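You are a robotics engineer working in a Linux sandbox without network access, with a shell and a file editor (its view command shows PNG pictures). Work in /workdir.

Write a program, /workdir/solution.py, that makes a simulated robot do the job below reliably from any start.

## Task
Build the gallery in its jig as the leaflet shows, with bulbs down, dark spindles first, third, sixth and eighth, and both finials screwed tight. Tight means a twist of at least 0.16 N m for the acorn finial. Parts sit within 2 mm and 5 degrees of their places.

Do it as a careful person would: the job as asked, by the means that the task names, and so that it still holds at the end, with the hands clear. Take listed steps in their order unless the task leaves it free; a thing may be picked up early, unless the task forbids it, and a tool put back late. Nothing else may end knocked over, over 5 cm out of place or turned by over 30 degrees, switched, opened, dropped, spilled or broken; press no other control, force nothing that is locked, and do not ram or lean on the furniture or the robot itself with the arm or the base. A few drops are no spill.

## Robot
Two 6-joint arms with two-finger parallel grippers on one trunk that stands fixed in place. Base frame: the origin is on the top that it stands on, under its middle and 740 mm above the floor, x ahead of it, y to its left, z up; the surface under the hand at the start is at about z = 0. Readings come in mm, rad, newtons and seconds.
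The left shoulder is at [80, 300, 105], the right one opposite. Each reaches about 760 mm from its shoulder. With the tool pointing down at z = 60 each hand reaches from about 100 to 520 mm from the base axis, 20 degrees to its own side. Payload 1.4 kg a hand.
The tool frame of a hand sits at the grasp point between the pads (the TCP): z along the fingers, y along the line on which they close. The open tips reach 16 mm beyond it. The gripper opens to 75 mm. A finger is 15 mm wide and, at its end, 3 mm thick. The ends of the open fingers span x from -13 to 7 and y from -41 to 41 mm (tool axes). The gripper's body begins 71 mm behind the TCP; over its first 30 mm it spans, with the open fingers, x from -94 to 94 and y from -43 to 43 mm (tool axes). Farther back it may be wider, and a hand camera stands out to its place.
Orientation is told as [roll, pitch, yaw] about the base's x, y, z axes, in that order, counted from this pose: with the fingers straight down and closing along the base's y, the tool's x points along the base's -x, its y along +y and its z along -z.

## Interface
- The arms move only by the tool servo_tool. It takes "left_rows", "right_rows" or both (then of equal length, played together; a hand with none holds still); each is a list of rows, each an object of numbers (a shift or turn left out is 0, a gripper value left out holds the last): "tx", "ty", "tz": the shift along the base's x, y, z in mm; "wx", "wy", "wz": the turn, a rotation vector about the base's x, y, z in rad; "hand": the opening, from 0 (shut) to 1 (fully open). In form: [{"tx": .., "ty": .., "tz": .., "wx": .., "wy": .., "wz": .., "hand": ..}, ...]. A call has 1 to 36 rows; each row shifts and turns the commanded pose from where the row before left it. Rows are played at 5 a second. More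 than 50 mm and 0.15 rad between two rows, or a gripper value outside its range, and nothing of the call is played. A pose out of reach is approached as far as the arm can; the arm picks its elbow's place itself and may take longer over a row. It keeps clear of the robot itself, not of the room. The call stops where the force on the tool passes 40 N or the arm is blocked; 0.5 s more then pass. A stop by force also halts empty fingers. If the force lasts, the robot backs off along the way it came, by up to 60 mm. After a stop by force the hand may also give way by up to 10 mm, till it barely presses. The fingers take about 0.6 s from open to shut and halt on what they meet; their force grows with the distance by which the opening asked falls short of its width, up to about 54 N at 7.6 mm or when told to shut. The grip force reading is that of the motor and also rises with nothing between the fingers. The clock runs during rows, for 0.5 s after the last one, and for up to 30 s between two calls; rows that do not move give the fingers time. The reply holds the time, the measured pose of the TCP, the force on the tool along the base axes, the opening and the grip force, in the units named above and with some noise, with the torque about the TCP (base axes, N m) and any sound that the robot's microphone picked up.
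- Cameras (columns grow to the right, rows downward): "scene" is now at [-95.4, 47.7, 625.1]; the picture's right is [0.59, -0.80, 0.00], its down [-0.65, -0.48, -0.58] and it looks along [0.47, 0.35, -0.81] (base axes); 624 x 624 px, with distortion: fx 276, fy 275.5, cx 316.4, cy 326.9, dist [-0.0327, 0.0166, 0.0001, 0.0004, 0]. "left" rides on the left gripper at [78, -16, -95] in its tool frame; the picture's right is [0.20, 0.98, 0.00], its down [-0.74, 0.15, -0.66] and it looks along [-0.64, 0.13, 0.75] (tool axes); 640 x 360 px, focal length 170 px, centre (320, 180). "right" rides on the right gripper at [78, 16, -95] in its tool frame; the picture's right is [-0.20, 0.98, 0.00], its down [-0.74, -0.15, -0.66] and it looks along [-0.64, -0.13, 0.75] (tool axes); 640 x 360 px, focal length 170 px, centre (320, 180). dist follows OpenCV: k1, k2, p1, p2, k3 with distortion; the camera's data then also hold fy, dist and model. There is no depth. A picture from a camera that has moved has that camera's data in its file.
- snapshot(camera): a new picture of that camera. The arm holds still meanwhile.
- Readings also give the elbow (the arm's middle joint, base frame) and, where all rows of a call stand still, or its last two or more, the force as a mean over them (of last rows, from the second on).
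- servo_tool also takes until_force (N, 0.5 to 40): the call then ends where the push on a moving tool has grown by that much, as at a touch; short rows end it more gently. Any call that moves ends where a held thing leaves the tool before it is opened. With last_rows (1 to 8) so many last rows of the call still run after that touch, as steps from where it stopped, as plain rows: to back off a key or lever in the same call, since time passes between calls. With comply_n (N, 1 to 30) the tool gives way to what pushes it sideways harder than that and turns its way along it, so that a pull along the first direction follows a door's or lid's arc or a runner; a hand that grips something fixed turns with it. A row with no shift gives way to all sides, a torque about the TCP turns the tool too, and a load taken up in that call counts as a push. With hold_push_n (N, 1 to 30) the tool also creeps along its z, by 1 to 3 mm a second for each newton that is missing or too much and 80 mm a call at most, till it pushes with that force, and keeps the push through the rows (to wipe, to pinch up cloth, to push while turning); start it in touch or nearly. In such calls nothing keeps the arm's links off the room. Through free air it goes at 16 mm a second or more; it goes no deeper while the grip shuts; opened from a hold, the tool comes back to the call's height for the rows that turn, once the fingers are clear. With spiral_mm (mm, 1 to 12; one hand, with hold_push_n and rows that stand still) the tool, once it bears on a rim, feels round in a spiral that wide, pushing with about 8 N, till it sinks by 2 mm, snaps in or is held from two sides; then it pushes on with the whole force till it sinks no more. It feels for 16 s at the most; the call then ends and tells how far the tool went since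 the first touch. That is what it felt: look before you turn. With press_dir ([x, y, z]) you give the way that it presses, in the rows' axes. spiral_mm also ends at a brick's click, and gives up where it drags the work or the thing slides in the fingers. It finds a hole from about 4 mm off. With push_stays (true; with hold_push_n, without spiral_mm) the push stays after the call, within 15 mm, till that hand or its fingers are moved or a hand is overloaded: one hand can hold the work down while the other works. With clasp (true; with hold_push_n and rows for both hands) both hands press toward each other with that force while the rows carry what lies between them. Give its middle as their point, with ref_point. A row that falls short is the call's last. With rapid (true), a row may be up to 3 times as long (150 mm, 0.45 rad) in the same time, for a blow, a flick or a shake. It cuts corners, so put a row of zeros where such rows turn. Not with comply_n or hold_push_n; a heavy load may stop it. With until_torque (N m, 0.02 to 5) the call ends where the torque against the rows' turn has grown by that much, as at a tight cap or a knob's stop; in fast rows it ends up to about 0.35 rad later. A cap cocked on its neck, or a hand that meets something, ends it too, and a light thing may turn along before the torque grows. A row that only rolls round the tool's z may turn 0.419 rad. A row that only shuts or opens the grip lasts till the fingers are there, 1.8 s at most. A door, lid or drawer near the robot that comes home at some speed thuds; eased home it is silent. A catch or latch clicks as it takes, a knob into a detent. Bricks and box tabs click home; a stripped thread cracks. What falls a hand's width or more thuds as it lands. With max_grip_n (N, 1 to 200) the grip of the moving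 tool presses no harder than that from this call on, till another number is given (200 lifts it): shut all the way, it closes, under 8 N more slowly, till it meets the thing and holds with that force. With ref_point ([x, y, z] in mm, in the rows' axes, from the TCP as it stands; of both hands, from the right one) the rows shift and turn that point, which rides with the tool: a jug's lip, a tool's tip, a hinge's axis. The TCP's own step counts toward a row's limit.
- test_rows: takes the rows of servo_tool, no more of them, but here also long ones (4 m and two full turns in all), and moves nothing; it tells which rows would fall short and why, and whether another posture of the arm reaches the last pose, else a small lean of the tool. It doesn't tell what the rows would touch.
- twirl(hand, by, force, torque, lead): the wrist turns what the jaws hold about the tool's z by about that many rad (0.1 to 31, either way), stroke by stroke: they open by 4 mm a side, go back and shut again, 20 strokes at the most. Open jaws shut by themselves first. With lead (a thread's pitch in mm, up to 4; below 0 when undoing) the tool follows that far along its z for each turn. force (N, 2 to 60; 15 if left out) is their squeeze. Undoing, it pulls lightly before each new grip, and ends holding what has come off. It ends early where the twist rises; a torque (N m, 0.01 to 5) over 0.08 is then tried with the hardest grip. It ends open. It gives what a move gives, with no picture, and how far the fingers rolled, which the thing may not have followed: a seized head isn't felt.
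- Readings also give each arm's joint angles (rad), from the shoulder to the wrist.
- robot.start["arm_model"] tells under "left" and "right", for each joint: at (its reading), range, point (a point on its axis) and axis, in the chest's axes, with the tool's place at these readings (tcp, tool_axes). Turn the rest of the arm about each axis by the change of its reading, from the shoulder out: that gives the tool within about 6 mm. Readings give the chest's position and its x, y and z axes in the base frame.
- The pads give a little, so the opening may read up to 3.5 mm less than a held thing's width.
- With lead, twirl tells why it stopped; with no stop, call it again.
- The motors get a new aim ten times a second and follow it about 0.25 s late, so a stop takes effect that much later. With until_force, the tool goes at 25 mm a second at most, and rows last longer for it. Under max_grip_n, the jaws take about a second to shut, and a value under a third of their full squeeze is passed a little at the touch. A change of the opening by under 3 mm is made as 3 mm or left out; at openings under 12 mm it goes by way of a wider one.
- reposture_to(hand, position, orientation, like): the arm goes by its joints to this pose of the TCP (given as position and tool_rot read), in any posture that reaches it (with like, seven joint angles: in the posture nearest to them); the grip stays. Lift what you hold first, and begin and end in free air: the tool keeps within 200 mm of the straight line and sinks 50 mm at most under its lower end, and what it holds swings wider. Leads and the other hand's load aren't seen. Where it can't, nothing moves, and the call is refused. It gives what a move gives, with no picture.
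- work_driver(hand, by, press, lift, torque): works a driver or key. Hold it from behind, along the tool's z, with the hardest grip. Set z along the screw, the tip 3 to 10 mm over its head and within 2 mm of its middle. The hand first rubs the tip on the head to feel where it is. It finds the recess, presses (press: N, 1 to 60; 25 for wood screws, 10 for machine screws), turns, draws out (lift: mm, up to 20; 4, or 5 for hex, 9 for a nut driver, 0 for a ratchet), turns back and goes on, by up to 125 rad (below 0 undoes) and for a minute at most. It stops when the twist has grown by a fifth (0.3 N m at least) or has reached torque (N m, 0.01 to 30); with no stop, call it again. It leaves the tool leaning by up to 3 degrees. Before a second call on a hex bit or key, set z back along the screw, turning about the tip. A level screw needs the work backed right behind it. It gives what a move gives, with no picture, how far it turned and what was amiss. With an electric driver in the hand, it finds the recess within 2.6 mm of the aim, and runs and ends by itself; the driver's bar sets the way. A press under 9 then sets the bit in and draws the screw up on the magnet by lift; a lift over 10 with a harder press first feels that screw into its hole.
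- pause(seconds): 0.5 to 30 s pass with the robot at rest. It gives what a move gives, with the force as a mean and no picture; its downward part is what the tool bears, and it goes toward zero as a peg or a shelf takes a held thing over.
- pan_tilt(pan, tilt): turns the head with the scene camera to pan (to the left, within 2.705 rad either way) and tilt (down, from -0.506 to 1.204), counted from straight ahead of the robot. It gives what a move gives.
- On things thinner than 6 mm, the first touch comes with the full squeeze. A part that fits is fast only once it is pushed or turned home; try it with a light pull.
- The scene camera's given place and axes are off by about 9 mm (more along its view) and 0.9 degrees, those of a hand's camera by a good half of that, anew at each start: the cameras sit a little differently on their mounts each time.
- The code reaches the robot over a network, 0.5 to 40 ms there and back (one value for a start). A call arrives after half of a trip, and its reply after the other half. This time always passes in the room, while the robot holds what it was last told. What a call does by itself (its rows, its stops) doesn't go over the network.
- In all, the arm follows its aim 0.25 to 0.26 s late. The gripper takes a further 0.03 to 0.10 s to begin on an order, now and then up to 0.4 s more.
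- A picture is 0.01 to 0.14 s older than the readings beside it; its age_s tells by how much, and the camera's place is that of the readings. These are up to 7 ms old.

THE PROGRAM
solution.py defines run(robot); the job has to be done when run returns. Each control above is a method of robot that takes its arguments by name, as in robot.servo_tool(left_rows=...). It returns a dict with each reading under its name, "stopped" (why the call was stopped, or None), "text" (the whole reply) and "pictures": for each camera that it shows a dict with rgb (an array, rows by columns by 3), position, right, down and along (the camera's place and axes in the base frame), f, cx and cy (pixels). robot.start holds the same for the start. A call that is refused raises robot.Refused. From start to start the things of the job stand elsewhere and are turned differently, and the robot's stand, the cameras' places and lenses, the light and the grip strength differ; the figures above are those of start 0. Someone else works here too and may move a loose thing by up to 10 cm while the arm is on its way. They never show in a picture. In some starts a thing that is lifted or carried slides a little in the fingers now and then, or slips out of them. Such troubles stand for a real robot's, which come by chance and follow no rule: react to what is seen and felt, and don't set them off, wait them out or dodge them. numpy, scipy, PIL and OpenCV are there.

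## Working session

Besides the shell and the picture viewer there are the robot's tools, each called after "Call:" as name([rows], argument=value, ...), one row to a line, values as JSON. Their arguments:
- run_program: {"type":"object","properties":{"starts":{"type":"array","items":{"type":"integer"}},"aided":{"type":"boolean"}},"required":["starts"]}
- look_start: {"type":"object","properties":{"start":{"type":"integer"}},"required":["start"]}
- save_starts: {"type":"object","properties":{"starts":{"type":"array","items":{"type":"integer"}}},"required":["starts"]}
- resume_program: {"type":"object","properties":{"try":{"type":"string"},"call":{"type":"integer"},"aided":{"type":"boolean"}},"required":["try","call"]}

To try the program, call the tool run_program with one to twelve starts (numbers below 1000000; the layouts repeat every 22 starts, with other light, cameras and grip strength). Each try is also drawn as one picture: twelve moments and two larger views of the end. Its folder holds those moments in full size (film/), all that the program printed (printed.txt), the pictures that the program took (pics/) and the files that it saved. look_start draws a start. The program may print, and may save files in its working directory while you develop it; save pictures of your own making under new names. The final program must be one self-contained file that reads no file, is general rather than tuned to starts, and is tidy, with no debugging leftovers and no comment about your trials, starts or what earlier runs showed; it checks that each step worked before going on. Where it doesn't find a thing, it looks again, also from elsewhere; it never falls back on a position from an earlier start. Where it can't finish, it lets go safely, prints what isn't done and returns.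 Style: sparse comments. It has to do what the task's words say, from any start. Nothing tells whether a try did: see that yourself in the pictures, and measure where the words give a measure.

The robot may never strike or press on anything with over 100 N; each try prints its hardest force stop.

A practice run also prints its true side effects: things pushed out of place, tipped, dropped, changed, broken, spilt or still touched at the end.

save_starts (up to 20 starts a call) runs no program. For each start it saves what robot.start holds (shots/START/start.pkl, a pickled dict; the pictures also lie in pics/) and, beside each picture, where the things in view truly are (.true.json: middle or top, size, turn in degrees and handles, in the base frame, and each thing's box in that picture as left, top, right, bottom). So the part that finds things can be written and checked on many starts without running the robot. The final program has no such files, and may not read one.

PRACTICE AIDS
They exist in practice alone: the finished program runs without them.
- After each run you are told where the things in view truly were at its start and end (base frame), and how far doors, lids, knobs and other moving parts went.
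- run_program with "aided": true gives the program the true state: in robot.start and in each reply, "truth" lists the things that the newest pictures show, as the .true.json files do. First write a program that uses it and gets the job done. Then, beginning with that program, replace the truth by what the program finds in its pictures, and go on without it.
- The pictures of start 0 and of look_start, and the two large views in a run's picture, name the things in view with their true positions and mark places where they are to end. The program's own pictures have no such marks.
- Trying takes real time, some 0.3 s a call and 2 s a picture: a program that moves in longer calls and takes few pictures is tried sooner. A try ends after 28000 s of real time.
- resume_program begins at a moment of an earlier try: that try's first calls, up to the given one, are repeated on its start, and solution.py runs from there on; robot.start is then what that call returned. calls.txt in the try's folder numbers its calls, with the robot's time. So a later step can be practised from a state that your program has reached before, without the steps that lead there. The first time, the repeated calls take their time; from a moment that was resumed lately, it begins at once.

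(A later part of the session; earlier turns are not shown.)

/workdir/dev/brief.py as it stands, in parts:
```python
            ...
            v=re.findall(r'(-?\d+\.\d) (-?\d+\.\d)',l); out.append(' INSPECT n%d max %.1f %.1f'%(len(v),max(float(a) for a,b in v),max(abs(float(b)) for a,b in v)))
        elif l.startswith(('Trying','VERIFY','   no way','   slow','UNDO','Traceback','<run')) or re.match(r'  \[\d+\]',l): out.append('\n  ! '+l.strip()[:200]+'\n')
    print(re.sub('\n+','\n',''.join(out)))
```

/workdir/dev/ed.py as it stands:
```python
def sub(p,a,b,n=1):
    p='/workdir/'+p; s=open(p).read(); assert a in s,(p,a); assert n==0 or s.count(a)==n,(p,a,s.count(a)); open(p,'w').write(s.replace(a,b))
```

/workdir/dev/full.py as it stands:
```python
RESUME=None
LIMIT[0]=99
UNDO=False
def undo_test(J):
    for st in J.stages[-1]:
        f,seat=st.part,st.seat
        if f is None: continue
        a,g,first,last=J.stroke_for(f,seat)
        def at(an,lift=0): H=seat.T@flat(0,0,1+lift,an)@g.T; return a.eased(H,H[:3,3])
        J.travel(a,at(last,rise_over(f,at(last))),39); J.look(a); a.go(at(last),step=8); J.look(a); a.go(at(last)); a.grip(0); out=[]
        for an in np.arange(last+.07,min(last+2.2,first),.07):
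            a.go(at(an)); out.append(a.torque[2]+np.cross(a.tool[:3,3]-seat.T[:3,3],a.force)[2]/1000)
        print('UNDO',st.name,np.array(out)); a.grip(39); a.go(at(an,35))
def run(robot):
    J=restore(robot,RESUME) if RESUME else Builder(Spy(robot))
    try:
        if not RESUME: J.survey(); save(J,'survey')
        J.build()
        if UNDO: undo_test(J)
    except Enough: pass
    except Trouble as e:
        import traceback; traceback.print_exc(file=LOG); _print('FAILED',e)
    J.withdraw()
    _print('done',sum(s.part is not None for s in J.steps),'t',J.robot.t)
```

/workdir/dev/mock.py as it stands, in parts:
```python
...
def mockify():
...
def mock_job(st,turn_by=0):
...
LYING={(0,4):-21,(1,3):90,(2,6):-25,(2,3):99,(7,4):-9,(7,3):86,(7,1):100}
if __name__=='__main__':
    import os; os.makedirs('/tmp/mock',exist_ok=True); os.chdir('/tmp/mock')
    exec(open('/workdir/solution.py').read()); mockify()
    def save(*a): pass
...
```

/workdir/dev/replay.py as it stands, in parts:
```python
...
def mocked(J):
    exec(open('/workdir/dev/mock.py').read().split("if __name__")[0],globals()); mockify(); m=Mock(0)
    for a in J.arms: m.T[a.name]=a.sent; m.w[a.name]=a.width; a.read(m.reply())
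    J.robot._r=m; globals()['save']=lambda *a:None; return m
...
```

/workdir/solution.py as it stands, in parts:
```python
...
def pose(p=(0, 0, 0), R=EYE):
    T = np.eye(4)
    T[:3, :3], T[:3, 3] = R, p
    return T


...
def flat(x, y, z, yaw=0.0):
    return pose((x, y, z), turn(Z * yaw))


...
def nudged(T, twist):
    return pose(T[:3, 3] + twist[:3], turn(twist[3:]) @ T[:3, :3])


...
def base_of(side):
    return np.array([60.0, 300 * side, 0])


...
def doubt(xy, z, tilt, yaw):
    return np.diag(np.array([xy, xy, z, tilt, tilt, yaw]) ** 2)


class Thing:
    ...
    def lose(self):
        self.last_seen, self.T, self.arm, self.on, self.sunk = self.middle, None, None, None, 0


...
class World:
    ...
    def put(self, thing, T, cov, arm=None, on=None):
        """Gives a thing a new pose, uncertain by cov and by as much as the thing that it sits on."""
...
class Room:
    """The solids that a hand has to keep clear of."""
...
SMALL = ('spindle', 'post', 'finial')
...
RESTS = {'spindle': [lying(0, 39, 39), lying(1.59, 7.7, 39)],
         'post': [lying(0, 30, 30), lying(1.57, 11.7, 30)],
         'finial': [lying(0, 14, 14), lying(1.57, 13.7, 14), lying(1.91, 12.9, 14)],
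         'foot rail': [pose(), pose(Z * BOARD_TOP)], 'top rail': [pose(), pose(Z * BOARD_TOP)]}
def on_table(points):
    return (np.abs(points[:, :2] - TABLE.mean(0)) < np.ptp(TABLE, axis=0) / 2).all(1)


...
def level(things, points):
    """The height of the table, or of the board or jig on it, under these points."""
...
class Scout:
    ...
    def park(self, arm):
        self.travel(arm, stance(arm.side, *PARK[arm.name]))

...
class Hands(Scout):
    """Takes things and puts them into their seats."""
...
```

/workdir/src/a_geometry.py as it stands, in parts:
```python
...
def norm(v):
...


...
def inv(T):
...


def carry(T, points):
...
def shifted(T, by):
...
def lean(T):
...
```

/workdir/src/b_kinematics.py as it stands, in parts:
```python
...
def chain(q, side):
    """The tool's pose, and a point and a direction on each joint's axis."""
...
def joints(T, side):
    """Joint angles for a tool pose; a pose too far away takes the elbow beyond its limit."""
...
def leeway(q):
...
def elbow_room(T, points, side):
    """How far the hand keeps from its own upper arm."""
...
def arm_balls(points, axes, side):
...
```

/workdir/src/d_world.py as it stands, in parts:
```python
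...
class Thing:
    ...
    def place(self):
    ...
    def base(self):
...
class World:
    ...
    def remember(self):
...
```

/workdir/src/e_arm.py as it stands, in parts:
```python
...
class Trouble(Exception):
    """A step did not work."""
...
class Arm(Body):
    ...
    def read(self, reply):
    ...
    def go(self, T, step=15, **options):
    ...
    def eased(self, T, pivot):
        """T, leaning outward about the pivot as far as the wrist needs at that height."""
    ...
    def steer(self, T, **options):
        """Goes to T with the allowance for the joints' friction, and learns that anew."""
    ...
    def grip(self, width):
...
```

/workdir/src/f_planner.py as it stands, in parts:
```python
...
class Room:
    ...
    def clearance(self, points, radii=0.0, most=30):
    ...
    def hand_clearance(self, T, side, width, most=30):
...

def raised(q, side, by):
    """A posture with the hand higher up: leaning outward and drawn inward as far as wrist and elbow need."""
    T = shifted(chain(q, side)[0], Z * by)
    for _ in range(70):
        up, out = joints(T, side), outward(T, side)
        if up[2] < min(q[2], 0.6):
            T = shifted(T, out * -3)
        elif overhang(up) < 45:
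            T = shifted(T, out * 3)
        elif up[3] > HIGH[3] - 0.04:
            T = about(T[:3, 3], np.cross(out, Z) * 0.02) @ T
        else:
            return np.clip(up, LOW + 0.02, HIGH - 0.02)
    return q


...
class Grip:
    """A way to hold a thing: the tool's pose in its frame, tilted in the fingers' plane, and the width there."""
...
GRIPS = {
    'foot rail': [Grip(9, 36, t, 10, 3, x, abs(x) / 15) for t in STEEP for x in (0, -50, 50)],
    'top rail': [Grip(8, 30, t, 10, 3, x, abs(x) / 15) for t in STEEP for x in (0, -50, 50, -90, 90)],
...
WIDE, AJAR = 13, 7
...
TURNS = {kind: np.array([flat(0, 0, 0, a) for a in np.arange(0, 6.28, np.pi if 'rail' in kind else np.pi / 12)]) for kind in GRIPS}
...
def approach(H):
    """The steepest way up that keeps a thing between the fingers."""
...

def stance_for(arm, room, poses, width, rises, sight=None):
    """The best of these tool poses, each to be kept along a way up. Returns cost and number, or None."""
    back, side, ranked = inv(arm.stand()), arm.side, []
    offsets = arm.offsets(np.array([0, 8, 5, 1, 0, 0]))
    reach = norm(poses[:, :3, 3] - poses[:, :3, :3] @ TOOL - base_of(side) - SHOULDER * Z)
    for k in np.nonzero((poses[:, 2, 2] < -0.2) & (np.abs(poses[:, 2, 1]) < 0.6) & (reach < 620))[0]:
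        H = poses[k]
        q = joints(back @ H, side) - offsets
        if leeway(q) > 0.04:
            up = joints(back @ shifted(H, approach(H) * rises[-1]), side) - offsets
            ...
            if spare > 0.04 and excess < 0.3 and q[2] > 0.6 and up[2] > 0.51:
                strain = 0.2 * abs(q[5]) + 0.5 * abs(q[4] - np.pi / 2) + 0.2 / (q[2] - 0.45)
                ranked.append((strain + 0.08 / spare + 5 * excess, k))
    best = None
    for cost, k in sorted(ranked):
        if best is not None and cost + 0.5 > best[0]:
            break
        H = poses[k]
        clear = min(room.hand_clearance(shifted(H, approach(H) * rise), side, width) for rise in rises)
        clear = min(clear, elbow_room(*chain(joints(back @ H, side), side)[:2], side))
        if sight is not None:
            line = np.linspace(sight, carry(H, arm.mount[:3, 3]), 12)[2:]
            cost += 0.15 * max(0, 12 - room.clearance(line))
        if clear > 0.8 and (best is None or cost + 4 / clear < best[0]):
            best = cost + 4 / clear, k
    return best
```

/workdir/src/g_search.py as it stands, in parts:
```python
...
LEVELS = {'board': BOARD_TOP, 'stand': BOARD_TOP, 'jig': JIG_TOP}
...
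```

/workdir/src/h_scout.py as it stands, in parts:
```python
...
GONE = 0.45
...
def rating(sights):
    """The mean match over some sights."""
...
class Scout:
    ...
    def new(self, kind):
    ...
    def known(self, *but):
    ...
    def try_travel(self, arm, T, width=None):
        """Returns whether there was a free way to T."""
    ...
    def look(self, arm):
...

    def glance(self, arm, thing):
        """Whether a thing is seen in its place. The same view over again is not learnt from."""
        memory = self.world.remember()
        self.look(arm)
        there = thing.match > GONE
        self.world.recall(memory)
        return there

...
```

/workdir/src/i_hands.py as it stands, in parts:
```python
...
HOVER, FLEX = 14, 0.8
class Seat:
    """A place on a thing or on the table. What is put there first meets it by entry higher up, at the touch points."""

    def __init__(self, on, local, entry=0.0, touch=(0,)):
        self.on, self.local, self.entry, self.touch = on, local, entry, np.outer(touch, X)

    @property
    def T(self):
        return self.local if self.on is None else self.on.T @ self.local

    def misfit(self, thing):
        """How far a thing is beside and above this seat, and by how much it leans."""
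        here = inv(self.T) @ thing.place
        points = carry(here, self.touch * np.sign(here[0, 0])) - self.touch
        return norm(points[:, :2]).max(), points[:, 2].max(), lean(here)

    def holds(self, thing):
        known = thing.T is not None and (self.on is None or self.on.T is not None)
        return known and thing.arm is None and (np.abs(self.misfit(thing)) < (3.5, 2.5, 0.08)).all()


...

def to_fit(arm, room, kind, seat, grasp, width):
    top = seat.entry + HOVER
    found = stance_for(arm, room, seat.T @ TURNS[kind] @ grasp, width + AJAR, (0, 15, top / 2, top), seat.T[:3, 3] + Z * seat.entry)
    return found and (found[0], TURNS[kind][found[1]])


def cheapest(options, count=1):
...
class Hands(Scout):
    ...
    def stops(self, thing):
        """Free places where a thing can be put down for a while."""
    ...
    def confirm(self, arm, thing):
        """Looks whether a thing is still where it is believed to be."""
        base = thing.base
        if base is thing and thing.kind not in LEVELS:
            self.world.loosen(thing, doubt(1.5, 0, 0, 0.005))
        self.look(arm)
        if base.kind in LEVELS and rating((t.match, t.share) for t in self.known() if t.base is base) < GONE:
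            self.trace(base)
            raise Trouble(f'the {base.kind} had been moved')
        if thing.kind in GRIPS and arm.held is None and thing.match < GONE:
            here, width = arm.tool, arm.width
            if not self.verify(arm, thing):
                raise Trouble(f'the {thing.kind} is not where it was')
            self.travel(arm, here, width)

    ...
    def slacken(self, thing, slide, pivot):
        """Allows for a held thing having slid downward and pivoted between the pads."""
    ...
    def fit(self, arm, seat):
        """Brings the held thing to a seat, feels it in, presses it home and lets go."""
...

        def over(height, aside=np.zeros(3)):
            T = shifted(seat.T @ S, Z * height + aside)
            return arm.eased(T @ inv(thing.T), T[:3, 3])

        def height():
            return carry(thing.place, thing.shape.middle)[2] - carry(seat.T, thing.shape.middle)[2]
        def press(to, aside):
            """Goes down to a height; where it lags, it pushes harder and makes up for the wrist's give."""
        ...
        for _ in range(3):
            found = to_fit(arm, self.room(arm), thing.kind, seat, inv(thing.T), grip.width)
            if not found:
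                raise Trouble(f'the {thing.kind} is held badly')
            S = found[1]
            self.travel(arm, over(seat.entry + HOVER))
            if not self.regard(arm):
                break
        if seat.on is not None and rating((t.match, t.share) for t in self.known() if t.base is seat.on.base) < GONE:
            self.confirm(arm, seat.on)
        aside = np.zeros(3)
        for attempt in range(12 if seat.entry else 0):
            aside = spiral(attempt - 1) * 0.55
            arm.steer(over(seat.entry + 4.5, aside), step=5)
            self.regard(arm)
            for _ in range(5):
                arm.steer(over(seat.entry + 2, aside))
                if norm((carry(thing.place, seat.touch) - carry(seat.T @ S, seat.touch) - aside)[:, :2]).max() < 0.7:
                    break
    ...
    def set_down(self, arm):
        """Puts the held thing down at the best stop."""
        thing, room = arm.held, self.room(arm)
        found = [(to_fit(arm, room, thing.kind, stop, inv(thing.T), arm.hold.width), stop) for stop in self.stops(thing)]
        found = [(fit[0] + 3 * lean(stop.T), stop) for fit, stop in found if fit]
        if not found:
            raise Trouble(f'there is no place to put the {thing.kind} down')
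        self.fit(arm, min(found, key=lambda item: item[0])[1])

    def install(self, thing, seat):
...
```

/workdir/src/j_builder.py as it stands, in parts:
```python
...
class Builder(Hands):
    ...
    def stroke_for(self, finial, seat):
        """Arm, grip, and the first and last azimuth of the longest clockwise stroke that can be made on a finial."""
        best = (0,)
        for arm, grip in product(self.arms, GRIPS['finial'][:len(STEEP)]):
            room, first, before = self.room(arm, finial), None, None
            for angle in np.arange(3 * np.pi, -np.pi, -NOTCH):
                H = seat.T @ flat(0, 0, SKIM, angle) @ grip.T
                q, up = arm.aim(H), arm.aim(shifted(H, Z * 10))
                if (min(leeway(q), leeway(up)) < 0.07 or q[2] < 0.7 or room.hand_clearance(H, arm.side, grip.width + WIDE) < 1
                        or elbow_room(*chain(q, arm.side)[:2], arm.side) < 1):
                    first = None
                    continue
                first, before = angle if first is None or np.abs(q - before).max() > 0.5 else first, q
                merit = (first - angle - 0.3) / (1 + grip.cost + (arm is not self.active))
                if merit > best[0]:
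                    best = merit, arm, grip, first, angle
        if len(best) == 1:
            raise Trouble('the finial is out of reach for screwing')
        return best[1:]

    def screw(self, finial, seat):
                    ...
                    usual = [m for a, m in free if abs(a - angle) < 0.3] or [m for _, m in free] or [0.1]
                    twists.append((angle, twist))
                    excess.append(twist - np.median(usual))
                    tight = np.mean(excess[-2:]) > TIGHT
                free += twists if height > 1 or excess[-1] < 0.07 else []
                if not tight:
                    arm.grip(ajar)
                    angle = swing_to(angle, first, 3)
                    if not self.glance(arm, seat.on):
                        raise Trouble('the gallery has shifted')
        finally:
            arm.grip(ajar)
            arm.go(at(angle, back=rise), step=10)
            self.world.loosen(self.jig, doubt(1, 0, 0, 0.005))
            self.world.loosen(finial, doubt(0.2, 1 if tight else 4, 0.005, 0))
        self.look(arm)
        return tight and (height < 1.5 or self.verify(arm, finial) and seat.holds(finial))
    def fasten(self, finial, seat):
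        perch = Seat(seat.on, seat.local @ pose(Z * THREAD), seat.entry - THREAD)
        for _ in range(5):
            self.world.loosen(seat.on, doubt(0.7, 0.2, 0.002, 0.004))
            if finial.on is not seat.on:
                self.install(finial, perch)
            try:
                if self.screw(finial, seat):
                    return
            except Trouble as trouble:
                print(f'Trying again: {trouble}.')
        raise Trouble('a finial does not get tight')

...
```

```bash
cd /workdir; grep -l "spiral_mm" dev/*.py runs/*/solution.py runs/*/calls.txt 2>/dev/null | head; cat dev/exp_hunt.py; ls runs/035_start59 | head -30; for d in runs/033* runs/034*; do echo -n "$d "; awk '/^PLAN/{k=$2; n=0; l=0} /^  look/{l++} /^LETGO/{printf "%s%d ", substr(k,1,2), l}' $d/log.txt; echo; done
```

```text
dev/exp2.py
runs/008_start13/solution.py
def run(robot):
    J=Builder(Spy(robot)); a=J.arms[0]; r=J.robot; np.set_printoptions(precision=1,suppress=True,linewidth=200,formatter={'float':'{:5.1f}'.format})
    def show(tag):
        _print(tag,'t%.1f'%r.t,'lag q',(joints(a.sent,1)-a.q)*1e3,'xyz',gap(a.sent,a.reading)[:3],'F',a.force)
    a.follow([raised(a.q,1,60)])
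    T=pose((250,215,165),turn(Z*-.4)@turn(Y*-.5)@DOWN)
    a.follow([joints(T,1)]); show('arrive')
    for k in range(5): a.read(r.pause(seconds=.5)); show('pause')
    a.read(r.pause(seconds=3)); show('pause3')
    for k in range(4): a.play([a.sent]); show('zero row')
    for k in range(8): a.play([shifted(a.sent,-Z*1)]); show('down 1')
    for k in range(3): a.read(r.pause(seconds=.5)); show('pause')
    for k in range(5): a.play([shifted(a.sent,Y*.7)]); show('y+.7')
    for k in range(5): a.play([shifted(a.sent,Y*-.7)]); show('y-.7')
    for k in range(3):
        a.play(glide(a.sent,shifted(a.sent,Z*8),2.5)); show('up 8')
        a.play(glide(a.sent,shifted(a.sent,Z*-8),2.5)); show('down 8')
    for k in range(3):
        a.play(glide(a.sent,shifted(a.sent,Z*8),2.5)); show('up 8')
        a.play(glide(a.sent,shifted(a.sent,Z*-8),.5)); show('slow down 8')
calls.txt
film
film.png
log.txt
pics
printed.txt
q.txt
solution.py
runs/033_start44 fo6 sp5 sp5 sp5 sp5 sp5 sp5 sp5 sp5 po5 po6 to5 fi6 fi5 
runs/033_start49 fo10 sp5 sp5 sp6 sp5 sp5 sp5 sp5 sp6 po5 po5 to5 fi5 fi5 
runs/033_start50 fo6 sp5 sp5 sp5 sp5 sp5 sp5 sp5 sp5 po6 po7 to5 fi5 fi4 fi5 
runs/033_start52 fo6 sp5 sp5 sp5 sp5 sp5 sp5 sp6 sp5 po5 po5 to5 fi10 
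runs/033_start53 fo6 sp5 sp8 sp5 sp5 sp5 sp5 sp5 sp5 po9 po9 to5 fi7 fi6 
runs/033_start54 fo6 sp5 sp5 sp5 sp5 sp5 sp5 sp7 sp5 po5 po5 to5 fi5 fi5 
runs/034_start56 fo6 sp5 sp6 sp5 sp5 sp5 sp6 sp5 sp6 po5 po6 to5 fi5 fi12 
runs/034_start57 fo7 sp5 sp5 sp5 sp5 sp5 sp5 sp6 sp5 po5 po7 to6 fi6 fi5 
runs/034_start58 fo6 sp5 sp5 sp5 sp5 sp5 sp5 sp5 sp5 po5 po5 to6 fi5 fi7 
runs/034_start59 fo6 sp5 sp5 sp5 sp5 sp5 sp5 sp5 sp5 po5 po5 to5 fi5 fi30 fi5 
runs/034_start62 fo6 sp5 sp5 sp5 sp6 sp5 
runs/034_start63 fo7 sp5 sp5 sp5 sp5 sp5 sp5 sp5 sp5 po5 po14 to5 fi7 fi5 
runs/034_start64 fo6 sp5 sp5 sp5 sp5 sp5 sp5 sp5 sp5 po7 po5 to5 fi5 fi5 fi5 
runs/034_start65 
```

```bash
cd /workdir; cat dev/exp2.py; tail -40 runs/008_start13/printed.txt | cut -c1-260; cat runs/035_start59/printed.txt | cut -c1-170 | sed -n 10,50p
```

```text
def run(robot):
    L=Lab(robot,'/workdir/runs/007_start13/c3.pkl'); a=L.a; a.read(robot.start)
    foot,sp=L.get('foot rail')[0],a.held
    a.go(shifted(a.tool,Z*40))
    goal=lambda: foot.T@flat(HOLES[3],0,FOOT_HIGH-TENON)
    H=L.best(goal(),inv(sp.T),22,(0,16)); S=inv(goal())@H@sp.T; tgt=lambda z:shifted(goal()@S,Z*z)@inv(sp.T)
    L.travel(tgt(20)); L.look('over')
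    for off in [(0,0),(1.5,0),(-1.5,0),(0,1.5),(0,-1.5),(2.5,0),(-2.5,0),(0,2.5),(0,-2.5),(3.5,0),(0,3.5)]:
        o=np.r_[off,0]; a.go(shifted(tgt(12),o),step=10); a.settle(shifted(tgt(12),o),sp.T[:3,3],within=.5,tries=2); L.look('hover')
        e0=gap(goal()@S,sp.place)[:3]; a.nudge(-8*Z,step=2); e1=gap(goal()@S,sp.place)[:3]; F1=a.force; 
        if e1[2]<7: a.nudge(-7*Z,step=2)
        e2=gap(goal()@S,sp.place)[:3]
        print('OFF',off,e0,e1,F1,e2,a.force); 
        if e2[2]>6:
            a.nudge(3*Z); t0=a.reply['time']
            a.play([a.sent]*3,hold_push_n=8,spiral_mm=4); print('   spiral',a.reply['time']-t0,gap(goal()@S,sp.place)[:3],a.force,[l for l in a.reply['text'].split('\n') if ':' not in l or 'spir' in l or 'feel' in l or 'felt' in l],a.reply['stopped']); print(a.reply['text'][:300]); a.sent=a.reading
        a.nudge((14-gap(goal()@S,sp.place)[2])*Z+a.reading[:3,3]-a.sent[:3,3],step=4); L.world.loosen(sp,spread(.3,.01))
left_grasp_force: 51.5
left_joint angles: [-0.051, 0.105, 0.0, 1.733, 1.241, 1.567, -0
look 9 hover [141] [ 0.05 -0.44 -0.07  0.29 -0.25 -3.55] ji91 fo89 to85 po89 sp79 sp95 sp84 sp86 fi94 fi97 st93 bo96
OFF (0, 2.5) [ 0.17  1.69 11.99] [-2.08  2.67  7.28] [-2.  -0.1  6.4] [-2.08  2.67  7.28] [-2.  -0.1  6.4]
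   spiral 17.19999999999999 [-2.45  1.66  6.67] [ 0.15 -0.03  9.79] [] None
time: 234.0
left_position: [332.5, 318.4, 117.9]
left_tool_rot: [0.0, -0.056, -0.002]
left_ft_force: [2.2, 0.7, 14.3]
left_mean force: [0.15, -0.03, 9.79]
left_wrist_torque: [0.03, 0.0, -0.03]
left_grip_width: 12.5
left_grasp_force: 51.3
left_joint angles: [-0.059, 0.12, 0.0, 1.717, 1.248, 1.567, -0
look 10 hover [149] [ 0.53  0.46 -0.05 -1.49 -0.79  2.4 ] ji86 fo87 to81 po93 sp86 sp98 sp89 sp92 fi94 fi97 st95 bo96
OFF (0, -2.5) [ 1.15 -3.1  13.06] [-0.25 -3.52  7.55] [0.5 1.4 6.1] [-0.25 -3.52  7.55] [0.5 1.4 6.1]
   spiral 17.19999999999999 [ 0.12 -3.64  6.72] [0.26 0.05 9.7 ] [] None
time: 258.2
left_position: [334.5, 311.9, 118.1]
left_tool_rot: [-0.002, -0.061, 0.002]
left_ft_force: [-3.6, -0.1, 6.3]
left_mean force: [0.26, 0.05, 9.7]
left_wrist_torque: [-0.02, -0.02, 0.02]
left_grip_width: 12.5
left_grasp_force: 51.1
left_joint angles: [-0.04, 0.122, 0.0, 1.714, 1.244, 1.567,
look 11 hover [157] [ 0.15  0.07 -0.19 -0.23  0.53 -0.23] ji92 fo91 to85 po93 sp88 sp98 sp85 sp88 fi97 fi100 st96 bo96
OFF (3.5, 0) [ 3.25 -0.39 10.78] [ 0.74 -0.4   4.63] [0.6 0.3 0.9] [ 0.7  -1.12 -1.78] [3.4 0.2 6.8]
look 12 hover [164] [ 0.65 -0.04 -0.21  0.46 -2.37  0.22] ji91 fo90 to84 po93 sp83 sp93 sp91 sp88 fi94 fi100 st96 bo96
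OFF (0, 3.5) [ 1.09  2.94 12.28] [-0.73  3.32  7.45] [ 3.4 -0.3 11.9] [-0.73  3.32  7.45] [ 3.4 -0.3 11.9]
   spiral 17.19999999999999 [-1.48  1.6   6.85] [ 0.35 -0.03  9.85] [] None
time: 290.4
left_position: [332.6, 318.9, 118.2]
left_tool_rot: [-0.002, -0.061, 0.005]
left_ft_force: [2.5, 0.5, 13.0]
left_mean force: [0.35, -0.03, 9.85]
left_wrist_torque: [0.0, 0.05, 0.02]
left_grip_width: 12.5
left_grasp_force: 50.9
left_joint angles: [-0.063, 0.115, 0.0, 1.723, 1.243, 1.566, 
zero row t14.2 lag q [ 13.8   7.9  -1.0  -9.8  11.1  14.7] xyz [ -2.0   2.7   0.4] F [  0.9  -0.8   0.8]
zero row t15.0 lag q [ 13.8   7.9  -1.0  -9.8  11.1  14.7] xyz [ -2.0   2.7   0.4] F [  0.5  -0.1   0.7]
down 1 t15.7 lag q [  6.5   7.7  -1.5  -7.0   8.5  10.0] xyz [ -2.0   1.3   0.4] F [  0.6   0.7   1.5]
down 1 t16.4 lag q [  8.7   7.3  -0.5  -7.6   9.6  11.9] xyz [ -1.8   1.6   0.6] F [  0.5   0.4   1.5]
down 1 t17.2 lag q [  9.6   4.8   0.9  -7.6  10.1  11.0] xyz [ -1.4   1.5   0.6] F [  0.7   0.0   2.3]
down 1 t17.9 lag q [  8.0   2.5   2.0  -5.4   9.3  11.4] xyz [ -0.7   1.0   0.7] F [ -0.9   0.4   1.3]
down 1 t18.7 lag q [  4.1   3.3   1.5  -7.6   8.4   9.7] xyz [ -1.6   0.6   0.5] F [  1.3   0.2   1.6]
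down 1 t19.4 lag q [  4.9   1.5   4.6 -10.0   8.8   8.6] xyz [ -1.5   0.6   1.0] F [  2.3  -0.1   2.0]
down 1 t20.1 lag q [  5.1   3.8   0.1  -5.8   8.9   8.8] xyz [ -1.4   0.6   0.3] F [  1.2   0.6   2.9]
down 1 t20.9 lag q [  4.6   3.2  -0.8  -4.2   7.7   6.6] xyz [ -1.2   0.5   0.0] F [  1.3  -1.0   2.3]
pause t21.9 lag q [  4.6   3.2  -0.8  -4.2   7.7   6.6] xyz [ -1.2   0.5   0.0] F [  1.2  -0.6   1.7]
pause t22.9 lag q [  5.1   3.4  -1.3  -4.0   7.9   7.1] xyz [ -1.2   0.6  -0.1] F [  1.3  -0.7   1.8]
pause t24.0 lag q [  5.1   3.4  -1.3  -4.0   7.9   7.1] xyz [ -1.2   0.6  -0.1] F [  1.2  -0.3   1.4]
y+.7 t24.7 lag q [  3.2   3.6  -1.5  -5.0   5.6   4.5] xyz [ -1.5   0.6  -0.2] F [  1.0   0.1   2.4]
y+.7 t25.5 lag q [  3.3   6.6  -3.9  -3.7   4.6   2.9] xyz [ -1.7   0.8  -0.3] F [  0.1  -1.6   1.5]
y+.7 t26.2 lag q [ -0.5   5.5  -3.4  -3.1   2.8  -0.5] xyz [ -1.7   0.1  -0.3] F [  0.8  -0.8   1.1]
y+.7 t26.9 lag q [ -0.8   5.4  -2.7  -1.7   0.7  -2.5] xyz [ -1.2   0.1   0.0] F [ -0.3  -1.6   2.1]
y+.7 t27.7 lag q [  1.6   4.9  -2.1  -1.9  -1.2  -2.2] xyz [ -0.8   0.8   0.1] F [  0.3  -1.3   1.0]
y-.7 t28.4 lag q [  3.7   5.4  -1.5  -2.9   2.3   4.1] xyz [ -0.9   1.0   0.3] F [  0.4   0.6  -2.0]
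y-.7 t29.2 lag q [  7.0   6.3  -1.9  -3.4   3.8   7.0] xyz [ -0.9   1.6   0.3] F [ -0.2   1.4  -1.6]
y-.7 t29.9 lag q [  2.7   6.2  -1.9  -3.3   3.7   6.8] xyz [ -1.2   0.8   0.3] F [ -0.3   1.5   0.6]
y-.7 t30.6 lag q [  4.4   7.0  -2.3  -3.7   5.0   9.1] xyz [ -1.3   1.1   0.3] F [  0.1   1.1   0.0]
y-.7 t31.4 lag q [  5.3   4.9  -3.2  -3.5   7.9  10.7] xyz [ -1.4   0.9  -0.4] F [ -0.5   1.2  -1.1]
up 8 t32.7 lag q [  7.2   5.1  -6.5   9.5   7.8  10.7] xyz [  1.0   0.3  -0.4] F [ -1.1   1.6  -2.6]
down 8 t34.1 lag q [  2.4   1.2  -1.3  -2.9   6.6   6.4] xyz [ -1.0   0.1  -0.4] F [  2.9  -0.5   2.2]
up 8 t35.4 lag q [  5.5   1.1  -1.6   6.6   7.0   7.5] xyz [  1.2  -0.2   0.2] F [ -1.1   0.1  -3.3]
down 8 t36.8 lag q [  6.1   1.5   1.1  -5.4   9.4   9.7] xyz [ -1.0   0.6   0.2] F [  0.5  -0.4   1.3]
up 8 t38.1 lag q [  3.5   0.9   0.5   4.7   8.0   7.5] xyz [  0.9  -0.7   0.7] F [ -1.5   1.0  -2.6]
down 8 t39.4 lag q [  2.4  -0.9   3.6  -3.5   6.6   4.7] xyz [ -0.3  -0.3   0.7] F [  1.1  -0.3   1.7]
up 8 t40.8 lag q [ -1.0   5.9  -3.8   3.9   5.8   3.5] xyz [ -0.5  -0.9   0.2] F [ -1.2  -0.5  -1.8]
slow down 8 t44.7 lag q [  5.6   2.2   0.3  -5.4   4.8   3.1] xyz [ -1.0   1.0   0.1] F [  0.3  -1.1   1.8]
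up 8 t46.1 lag q [  2.4   2.8  -7.9  13.2   5.5   3.0] xyz [  1.3  -0.9  -1.0] F [ -1.7   0.6  -2.5]
slow down 8 t50.0 lag q [ -2.1   1.2  -0.8  -3.3   3.5   0.7] xyz [ -1.3  -0.5  -0.3] F [  0.1  -0.2   1.5]
up 8 t51.4 lag q [  1.3   1.7  -4.1  10.5   4.9   2.0] xyz [  1.3  -1.1  -0.2] F [ -2.0   0.1  -1.6]
slow down 8 t55.3 lag q [ -1.4  -4.4   2.7   0.7   2.8   1.3] xyz [  0.5  -1.0   0.1] F [  0.9   0.5   1.2]
```

```bash
cd /workdir; cat > /tmp/e1.py <<'EOF'
exec(open('/workdir/dev/ed.py').read())
P='src/f_planner.py'
sub(P,'''def stance_for(arm, room, poses, width, rises, sight=None):
    """The best of these tool poses, each to be kept along a way up. Returns cost and number, or None."""''',
'''def stance_for(arm, room, poses, width, rises, sight=None, least=0.8):
    """The best of these tool poses, each to be kept along a way up. Returns cost and number, or None."""''')
sub(P,'''        clear = min(room.hand_clearance(shifted(H, approach(H) * rise), side, width) for rise in rises)
        clear = min(clear, elbow_room(*chain(joints(back @ H, side), side)[:2], side))
''','''        clear = min(room.hand_clearance(shifted(H, approach(H) * rise), side, width) for rise in rises)
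        clear = min(clear, arm_room(room, joints(back @ H, side), side)) - least
''')
sub(P,'''        if clear > 0.8 and (best is None or cost + 4 / clear < best[0]):
            best = cost + 4 / clear, k
''','''        if clear > 0 and (best is None or cost + 4 / (clear + 0.8) < best[0]):
            best = cost + 4 / (clear + 0.8), k
''')
sub(P,'''def raised(q, side, by):''','''def arm_room(room, q, side):
    """How far an arm keeps from the room and from its own hand, beyond what a route needs."""
    T, points, axes = chain(q, side)
    return min(room.clearance(*arm_balls(points, axes, side), 50) - 15, elbow_room(T, points, side))


def raised(q, side, by):''')
sub(P,"[Grip(9, 36, t, 10, 3, x, abs(x) / 15)","[Grip(9, 36, t, 10, 4, x, abs(x) / 15)")
P='src/i_hands.py'
sub(P,'''def to_fit(arm, room, kind, seat, grasp, width):
    top = seat.entry + HOVER
    found = stance_for(arm, room, seat.T @ TURNS[kind] @ grasp, width + AJAR, (0, 15, top / 2, top), seat.T[:3, 3] + Z * seat.entry)
    return found and (found[0], TURNS[kind][found[1]])
''','''def to_fit(arm, room, kind, seat, grasp, width):
    """The same for putting a thing into a seat. A grasp that is already made may be a closer fit."""
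    top, poses = seat.entry + HOVER, seat.T @ TURNS[kind] @ grasp
    found = stance_for(arm, room, poses, width + AJAR, (0, 15, top / 2, top), seat.mouth, 0.8 if arm.held is None else -2.5)
    return found and (found[0], TURNS[kind][found[1]])
''')
sub(P,'''    def misfit(self, thing):''','''    @property
    def mouth(self):
        return self.T[:3, 3] + Z * self.entry

    def over(self, arm, S, height, aside=0.0):
        """The tool's pose that has the held thing, turned by S, so high over this seat."""
        T = shifted(self.T @ S, Z * height + aside)
        return arm.eased(T @ inv(arm.held.T), T[:3, 3])

    def misfit(self, thing):''')
sub(P,'''        def over(height, aside=np.zeros(3)):
            T = shifted(seat.T @ S, Z * height + aside)
            return arm.eased(T @ inv(thing.T), T[:3, 3])

        def height():''','''        def over(height, aside=0.0):
            return seat.over(arm, S, height, aside)

        def height():''')
sub(P,'''        if seat.on is not None and rating((t.match, t.share) for t in self.known() if t.base is seat.on.base) < GONE:
            self.confirm(arm, seat.on)
''','''        if seat.on is not None and not self.shown(seat.on.base):
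            self.confirm(arm, seat.on)
''')
sub(P,'''        if base.kind in LEVELS and rating((t.match, t.share) for t in self.known() if t.base is base) < GONE:''',
'''        if base.kind in LEVELS and not self.shown(base):''')
sub(P,'''            for _ in range(5):
                arm.steer(over(seat.entry + 2, aside))
                if norm((carry(thing.place, seat.touch) - carry(seat.T @ S, seat.touch) - aside)[:, :2]).max() < 0.7:
                    break
            if press(seat.entry - 4, aside) < 1.4:
                break
            self.slacken(thing, max(abs(height() + FLEX - seat.entry) - 1, 0), 0.02 * (thing.kind != 'finial'))
''','''            for above in (3, 2, 1.3, 1.2, 1.1, 1, 0.9):
                arm.steer(over(seat.entry + above, aside))
                beside = carry(thing.place, seat.touch) - carry(seat.T @ S, seat.touch) - aside
                if above < 2 and norm(beside[:, :2]).max() < 0.6:
                    break
            if press(seat.entry - 4, aside) < 1.4:
                break
            self.slacken(thing, max(abs(height() + FLEX - seat.entry) - 1, 0), 0.02 * (thing.kind != 'finial'))
            arm.go(over(seat.entry + 8, aside), step=5)
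''')
sub(P,'''        """Puts the held thing down at the best stop."""
        thing, room = arm.held, self.room(arm)
        found = [(to_fit(arm, room, thing.kind, stop, inv(thing.T), arm.hold.width), stop) for stop in self.stops(thing)]
        found = [(fit[0] + 3 * lean(stop.T), stop) for fit, stop in found if fit]
        if not found:
            raise Trouble(f'there is no place to put the {thing.kind} down')
        self.fit(arm, min(found, key=lambda item: item[0])[1])
''','''        """Puts the held thing down at the best stop to which there is a way."""
        thing, room = arm.held, self.room(arm)
        fits = {stop: to_fit(arm, room, thing.kind, stop, inv(thing.T), arm.hold.width) for stop in self.stops(thing)}
        for stop, (_, S) in cheapest({stop: (fit[0] + 3 * lean(stop.T), fit[1]) for stop, fit in fits.items() if fit}, 12).items():
            if self.try_travel(arm, stop.over(arm, S, stop.entry + HOVER)):
                return self.fit(arm, stop)
        raise Trouble(f'there is no place to put the {thing.kind} down')
''')
P='src/h_scout.py'
sub(P,'''    def glance(self, arm, thing):
        """Whether a thing is seen in its place. The same view over again is not learnt from."""
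        memory = self.world.remember()
        self.look(arm)
        there = thing.match > GONE
''','''    def shown(self, base):
        """Whether the last picture shows a thing, and what sits on it, where they are believed to be."""
        return rating((t.match, t.share) for t in self.known() if t.base is base) > GONE

    def glance(self, arm, base):
        """The same for a new picture, without learning from it: the same view over again tells nothing new."""
        memory = self.world.remember()
        self.look(arm)
        there = self.shown(base)
''')
P='src/j_builder.py'
sub(P,"self.glance(arm, seat.on)","self.glance(arm, self.jig)")
sub(P,'''                if (min(leeway(q), leeway(up)) < 0.07 or q[2] < 0.7 or room.hand_clearance(H, arm.side, grip.width + WIDE) < 1
                        or elbow_room(*chain(q, arm.side)[:2], arm.side) < 1):''','''                if (min(leeway(q), leeway(up)) < 0.07 or q[2] < 0.7 or room.hand_clearance(H, arm.side, grip.width + WIDE) < 1
                        or arm_room(room, q, arm.side) < 1):''')
EOF
python /tmp/e1.py && python dev/build.py devlib.py exp_base.py full.py && cat dev/devlib.py && time python dev/mock.py 0 2 7 12 2>&1 | cut -c1-170 | grep -v "direct" 
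```

```text
import sys,pickle,time,os,copy
np.set_printoptions(precision=2,suppress=True,linewidth=200)
def overlay(view,world,k=2,box=None,things=None):
    im=view.rgb.copy(); im[view.mask>0]=(im[view.mask>0]*.6).astype(np.uint8)+np.uint8([0,0,40]); im=cv2.resize(im,None,fx=k,fy=k,interpolation=cv2.INTER_CUBIC)
    for t in things or world.things:
        e=Edges.of(view,t.shape,t.place,[(o.shape,o.place) for o in world.things if o is not t])
        col=(0,255,255) if (t.match or 0)>.45 else (255,0,255)
        for a,b in zip(e.pixels,e.normal):
            d=b[::-1]*[1,-1]*.6*k; c=(a+.5)*k-.5
            cv2.line(im,tuple(np.round((c-d)*16).astype(int)),tuple(np.round((c+d)*16).astype(int)),col,1,cv2.LINE_AA,4)
    if box: im=im[box[1]*k:box[3]*k,box[0]*k:box[2]*k]
    return im[::-1,::-1].copy()
def from_truth(truth):
    out=[]
    for t in truth:
        if 'yaw' not in t: continue
        n=t['name']; x,y,z=t['centre']; yaw=np.radians(t['yaw']); lo=t['foot_top_z'][0]
        if t['tilt']>3: continue
        if n=='gallery jig': out.append(('jig',flat(x,y,0,yaw),n))
        elif 'board' in n: out.append(('stand' if 'right' in n else 'board',flat(x,y,0,yaw+np.pi/2),n))
        else:
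            for k in ('foot rail','top rail','spindle','post','finial'):
                if k in n: out.append((k,flat(x,y,lo,yaw),n))
    return out
===== 0
[4, 4, 2, 2]
INSPECT fl 0.0 0.0 | s1 0.0 0.0 | s2 0.0 0.0 | s3 0.0 0.0 | s4 0.0 0.0 | s5 0.0 0.0 | s6 0.0 0.0 | s7 0.0 0.0 | s8 0.0 0.0 | e1 0.0 0.0 | e2 0.0 0.0 | tl - | f1 - | f2 -
STROKE left tilt 0 span 4.05
PLAN finial [430. 756.  14.] lean 90 left tilt -100 cost 4.5 z [ 0.25  0.18 -0.95] yz -0.26 STOP [ 18. 659.  14.] [1. 0. 0.] 2.1s
STROKE left tilt 0 span 3.30
INSPECT fl 0.0 0.0 | s1 0.0 0.0 | s2 0.0 0.0 | s3 0.0 0.0 | s4 0.0 0.0 | s5 0.0 0.0 | s6 0.0 0.0 | s7 0.0 0.0 | s8 0.0 0.0 | e1 0.0 0.0 | e2 0.0 0.0 | tl 0.0 0.0 | f1 0.0
time 816 calls 565 looks 107
===== 2
[4, 4, 2, 2]
INSPECT fl 0.0 0.0 | s1 0.0 0.0 | s2 0.0 0.0 | s3 0.0 0.0 | s4 0.0 0.0 | s5 0.0 0.0 | s6 0.0 0.0 | s7 0.0 0.0 | s8 0.0 0.0 | e1 0.0 0.0 | e2 0.0 0.0 | tl - | f1 - | f2 -
STROKE left tilt 40 span 1.95
PLAN finial [586. 518.  12.] lean 109 left tilt 130 cost 4.5 z [ 0.41  0.03 -0.91] yz 0.24 STOP [367. 332.  23.] [0. 1. 0.] 1.9s
STROKE left tilt 0 span 4.05
INSPECT fl 0.0 0.0 | s1 0.0 0.0 | s2 0.0 0.0 | s3 0.0 0.0 | s4 0.0 0.0 | s5 0.0 0.0 | s6 0.0 0.0 | s7 0.0 0.0 | s8 0.0 0.0 | e1 0.0 0.0 | e2 0.0 0.0 | tl 0.0 0.0 | f1 0.0
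time 831 calls 591 looks 115
===== 7
[4, 4, 2, 2]
INSPECT fl 0.0 0.0 | s1 0.0 0.0 | s2 0.0 0.0 | s3 0.0 0.0 | s4 0.0 0.0 | s5 0.0 0.0 | s6 0.0 0.0 | s7 0.0 0.0 | s8 0.0 0.0 | e1 0.0 0.0 | e2 0.0 0.0 | tl - | f1 - | f2 -
PLAN finial [433. 727.  12.] lean 109 left tilt -120 cost 3.0 z [ 0.23  0.19 -0.96] yz -0.24 STOP [ 18. 659.  14.] [1. 0. 0.] 1.8s
STROKE left tilt 0 span 4.05
PLAN finial [327. 823.  12.] lean 109 left tilt 140 cost 4.5 z [ 0.2   0.5  -0.84] yz -0.24 STOP [ 46. 659.  14.] [-1.  0.  0.] 1.3s
STROKE left tilt 0 span 3.30
INSPECT fl 0.0 0.0 | s1 0.0 0.0 | s2 0.0 0.0 | s3 0.0 0.0 | s4 0.0 0.0 | s5 0.0 0.0 | s6 0.0 0.0 | s7 0.0 0.0 | s8 0.0 0.0 | e1 0.0 0.0 | e2 0.0 0.0 | tl 0.0 0.0 | f1 0.0
time 855 calls 586 looks 111
===== 12
[4, 4, 2, 2]
INSPECT fl 0.0 0.0 | s1 0.0 0.0 | s2 0.0 0.0 | s3 0.0 0.0 | s4 0.0 0.0 | s5 0.0 0.0 | s6 0.0 0.0 | s7 0.0 0.0 | s8 0.0 0.0 | e1 0.0 0.0 | e2 0.0 0.0 | tl - | f1 - | f2 -
STROKE left tilt 30 span 2.25
STROKE left tilt 0 span 3.75
INSPECT fl 0.0 0.0 | s1 0.0 0.0 | s2 0.0 0.0 | s3 0.0 0.0 | s4 0.0 0.0 | s5 0.0 0.0 | s6 0.0 0.0 | s7 0.0 0.0 | s8 0.0 0.0 | e1 0.0 0.0 | e2 0.0 0.0 | tl 0.0 0.0 | f1 0.0
time 790 calls 564 looks 109
real	0m38.248s
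user	0m38.192s
sys	0m0.094s
```

```bash
cd /workdir; cat > dev/drops.py <<'EOF'
import sys,os,io,time,traceback
exec(open('/workdir/dev/mock.py').read().split("if __name__")[0])
os.makedirs('/tmp/mock%d'%os.getpid(),exist_ok=True); os.chdir('/tmp/mock%d'%os.getpid())
exec(open('/workdir/solution.py').read()); mockify()
def save(*a): pass
BUF=[]
def print(*a,**k): BUF.append(' '.join(map(str,a)))
_tk=Hands.take
def noisy(s,arm,thing,grip,S):
    _tk(s,arm,thing,grip,S); thing.T=nudged(thing.T,RNG.normal(size=6)*[.8,.1,.8,.005,.02,.005])
Hands.take=noisy
def one(seed):
    global RNG
    RNG=rng=np.random.default_rng(seed); BUF.clear(); lay=rng.integers(22); J=mock_job(int(lay)); w=J.world
    order=[]
    for stage in J.stages:
        along=J.jig.T[:3,0]*np.sign(J.jig.T[:3,0]@(J.jig.middle-base_of(1)))
        for st in stage: order.append(st)
    k=rng.choice(len(order),p=np.array([1]+[1]*8+[1.5]*2+[1]+[1.5]*2)/16)
    for stage in J.stages:
        along=J.jig.T[:3,0]*np.sign(J.jig.T[:3,0]@(J.jig.middle-base_of(1)))
        done=False
        for st in sorted(stage,key=lambda s:-s.seat.T[:3,3]@along):
            spare=[p for p in st.parts if all(p is not o.part for o in stage)]
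            part=min(spare,key=lambda t:norm(t.middle-base_of(1)))
            if st is order[k]: done=True; break
            w.put(part,st.seat.T,doubt(.5,.5,.01,.01),on=st.seat.on); part.sunk=st.seat.entry; st.part=part
        if done: break
    src=part.middle; part.lose(); kind=part.kind; room=Room(J.known())
    for _ in range(1000):
        f=rng.random(); f=f if rng.random()<.6 else round(f); p=src*f+st.seat.T[:3,3]*(1-f)+np.r_[rng.normal(size=2)*(50 if kind in SMALL else 25),0]
        z=level(J.known(),p[None])[0]
        R=RESTS[kind]; rest=(R[1] if kind=='spindle' else R[rng.integers(len(R))]) if kind in SMALL else pose()
        T=flat(p[0],p[1],z,rng.uniform(-3.14,3.14))@rest; c=carry(T,part.shape.cloud)
        if on_table(c).all() and room.clearance(c+Z*1.5)>.5 and np.ptp(level(J.known(),carry(T,part.shape.middle+(part.shape.cloud-part.shape.middle)*.4)))==0: break
    w.put(part,T,doubt(1,1,.01,.01)); t0=time.time(); near=room.clearance(c[c[:,2]>z+4]+Z*20)
    J.park(J.active); ok=True
    try: (J.fasten if kind=='finial' else J.install)(part,st.seat)
    except Trouble as e: ok=False; BUF.append('FAIL %s'%e)
    except Exception: ok=False; BUF.append(traceback.format_exc())
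    n=sum(l.startswith('PLAN') for l in BUF); tr=[l for l in BUF if l.startswith(('Trying','FAIL','Traceback'))]
    return ok,'%d lay %d %s at %s lean %.0f plans %d %.0fs %s'%(seed,lay,st.name,carry(T,part.shape.middle).round(),np.degrees(lean(T)),n,time.time()-t0,'OK' if ok else 'FAILED'),tr,J,part,st
if __name__=='__main__':
    if len(sys.argv)==2:
        r=one(int(sys.argv[1])); _print(r[1]); _print('\n'.join(l[:200] for l in BUF if not l.startswith('    press')))
    else:
        n=0
        for seed in range(int(sys.argv[1]),int(sys.argv[2])):
            ok,line,tr,*_=one(seed); n+=ok
            if not ok or tr: _print(line,sorted(set(tr)),flush=True)
        _print('ok',n)
EOF
export OMP_NUM_THREADS=1 OPENBLAS_NUM_THREADS=1; (timeout 550 python dev/drops.py 0 100 > /tmp/d0.txt 2>&1 &  timeout 550 python dev/drops.py 100 200 > /tmp/d1.txt 2>&1; wait); cut -c1-230 /tmp/d0.txt /tmp/d1.txt
```

```text
4 lay 15 spindle 8 at [160. 345.  34.] lean 91 plans 0 1s FAILED ['FAIL there is no grasp for the spindle', 'Trying again: there is no grasp for the spindle.']
6 lay 9 spindle 5 at [175. 198.  34.] lean 91 plans 0 1s FAILED ['FAIL there is no grasp for the spindle', 'Trying again: there is no grasp for the spindle.']
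8 lay 15 finial 2 at [119. 194.  16.] lean 0 plans 0 8s FAILED ['FAIL there is no grasp for the finial', 'Trying again: there is no grasp for the finial.']
13 lay 19 finial 1 at [416. 637.  14.] lean 90 plans 6 7s FAILED ['FAIL there is no free way for the arm', 'Trying again: there is no free way for the arm.']
18 lay 19 end post 2 at [503. 720.  12.] lean 90 plans 0 1s FAILED ['FAIL there is no grasp for the post', 'Trying again: there is no grasp for the post.']
19 lay 12 finial 2 at [318. 169.  40.] lean 90 plans 6 3s FAILED ['FAIL there is no free way for the arm', 'Trying again: there is no free way for the arm.']
31 lay 12 spindle 1 at [334. -51.   8.] lean 91 plans 0 1s FAILED ['FAIL there is no grasp for the spindle', 'Trying again: there is no grasp for the spindle.']
35 lay 2 spindle 7 at [ 512. -226.   17.] lean 91 plans 10 6s FAILED ['FAIL the spindle does not get into its place']
36 lay 8 spindle 6 at [369. 256.  34.] lean 91 plans 0 1s FAILED ['FAIL there is no grasp for the spindle', 'Trying again: there is no grasp for the spindle.']
44 lay 14 spindle 4 at [217. 432.   8.] lean 91 plans 0 1s FAILED ['FAIL there is no grasp for the spindle', 'Trying again: there is no grasp for the spindle.']
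45 lay 20 spindle 8 at [183. 271.  34.] lean 91 plans 0 2s FAILED ['FAIL there is no grasp for the spindle', 'Trying again: there is no grasp for the spindle.']
50 lay 17 finial 1 at [225. 127.  14.] lean 90 plans 0 2s FAILED ['FAIL there is no grasp for the finial', 'Trying again: there is no grasp for the finial.']
73 lay 18 spindle 4 at [173. 400.  34.] lean 91 plans 0 1s FAILED ['FAIL there is no grasp for the spindle', 'Trying again: there is no grasp for the spindle.']
74 lay 4 spindle 8 at [458. 141.  17.] lean 91 plans 0 1s FAILED ['FAIL there is no grasp for the spindle', 'Trying again: there is no grasp for the spindle.']
77 lay 1 spindle 8 at [384. 190.  34.] lean 91 plans 0 1s FAILED ['FAIL there is no grasp for the spindle', 'Trying again: there is no grasp for the spindle.']
78 lay 16 finial 2 at [451. 743.  14.] lean 90 plans 0 0s FAILED ['FAIL there is no grasp for the finial', 'Trying again: there is no grasp for the finial.']
97 lay 3 spindle 6 at [170. 332.  34.] lean 91 plans 0 1s FAILED ['FAIL there is no grasp for the spindle', 'Trying again: there is no grasp for the spindle.']
ok 83
107 lay 2 spindle 7 at [386. -18.   8.] lean 91 plans 0 1s FAILED ['FAIL there is no grasp for the spindle', 'Trying again: there is no grasp for the spindle.']
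110 lay 13 spindle 8 at [315. 130.  17.] lean 91 plans 0 1s FAILED ['FAIL there is no grasp for the spindle', 'Trying again: there is no grasp for the spindle.']
111 lay 10 spindle 2 at [193.  67.  17.] lean 91 plans 0 1s FAILED ['FAIL there is no grasp for the spindle', 'Trying again: there is no grasp for the spindle.']
117 lay 2 spindle 2 at [ 336. -118.   17.] lean 91 plans 0 1s FAILED ['FAIL there is no grasp for the spindle', 'Trying again: there is no grasp for the spindle.']
122 lay 18 spindle 2 at [146. 244.  34.] lean 91 plans 0 1s FAILED ['FAIL there is no grasp for the spindle', 'Trying again: there is no grasp for the spindle.']
149 lay 6 spindle 4 at [291. 352.  34.] lean 91 plans 0 1s FAILED ['FAIL there is no grasp for the spindle', 'Trying again: there is no grasp for the spindle.']
151 lay 16 spindle 5 at [162.  47.  17.] lean 91 plans 0 2s FAILED ['FAIL there is no grasp for the spindle', 'Trying again: there is no grasp for the spindle.']
152 lay 15 spindle 4 at [167. -26.  17.] lean 91 plans 0 2s FAILED ['FAIL there is no grasp for the spindle', 'Trying again: there is no grasp for the spindle.']
168 lay 8 foot rail at [354. 518.  53.] lean 0 plans 0 0s FAILED ['FAIL there is no grasp for the foot rail', 'Trying again: there is no grasp for the foot rail.']
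173 lay 18 spindle 8 at [252.  35.  17.] lean 91 plans 0 1s FAILED ['FAIL there is no grasp for the spindle', 'Trying again: there is no grasp for the spindle.']
175 lay 16 spindle 8 at [366. 242.   8.] lean 91 plans 0 1s FAILED ['FAIL there is no grasp for the spindle', 'Trying again: there is no grasp for the spindle.']
182 lay 17 spindle 5 at [348. -27.   8.] lean 91 plans 0 1s FAILED ['FAIL there is no grasp for the spindle', 'Trying again: there is no grasp for the spindle.']
195 lay 5 spindle 1 at [158. 235.  34.] lean 91 plans 0 1s FAILED ['FAIL there is no grasp for the spindle', 'Trying again: there is no grasp for the spindle.']
ok 87
```

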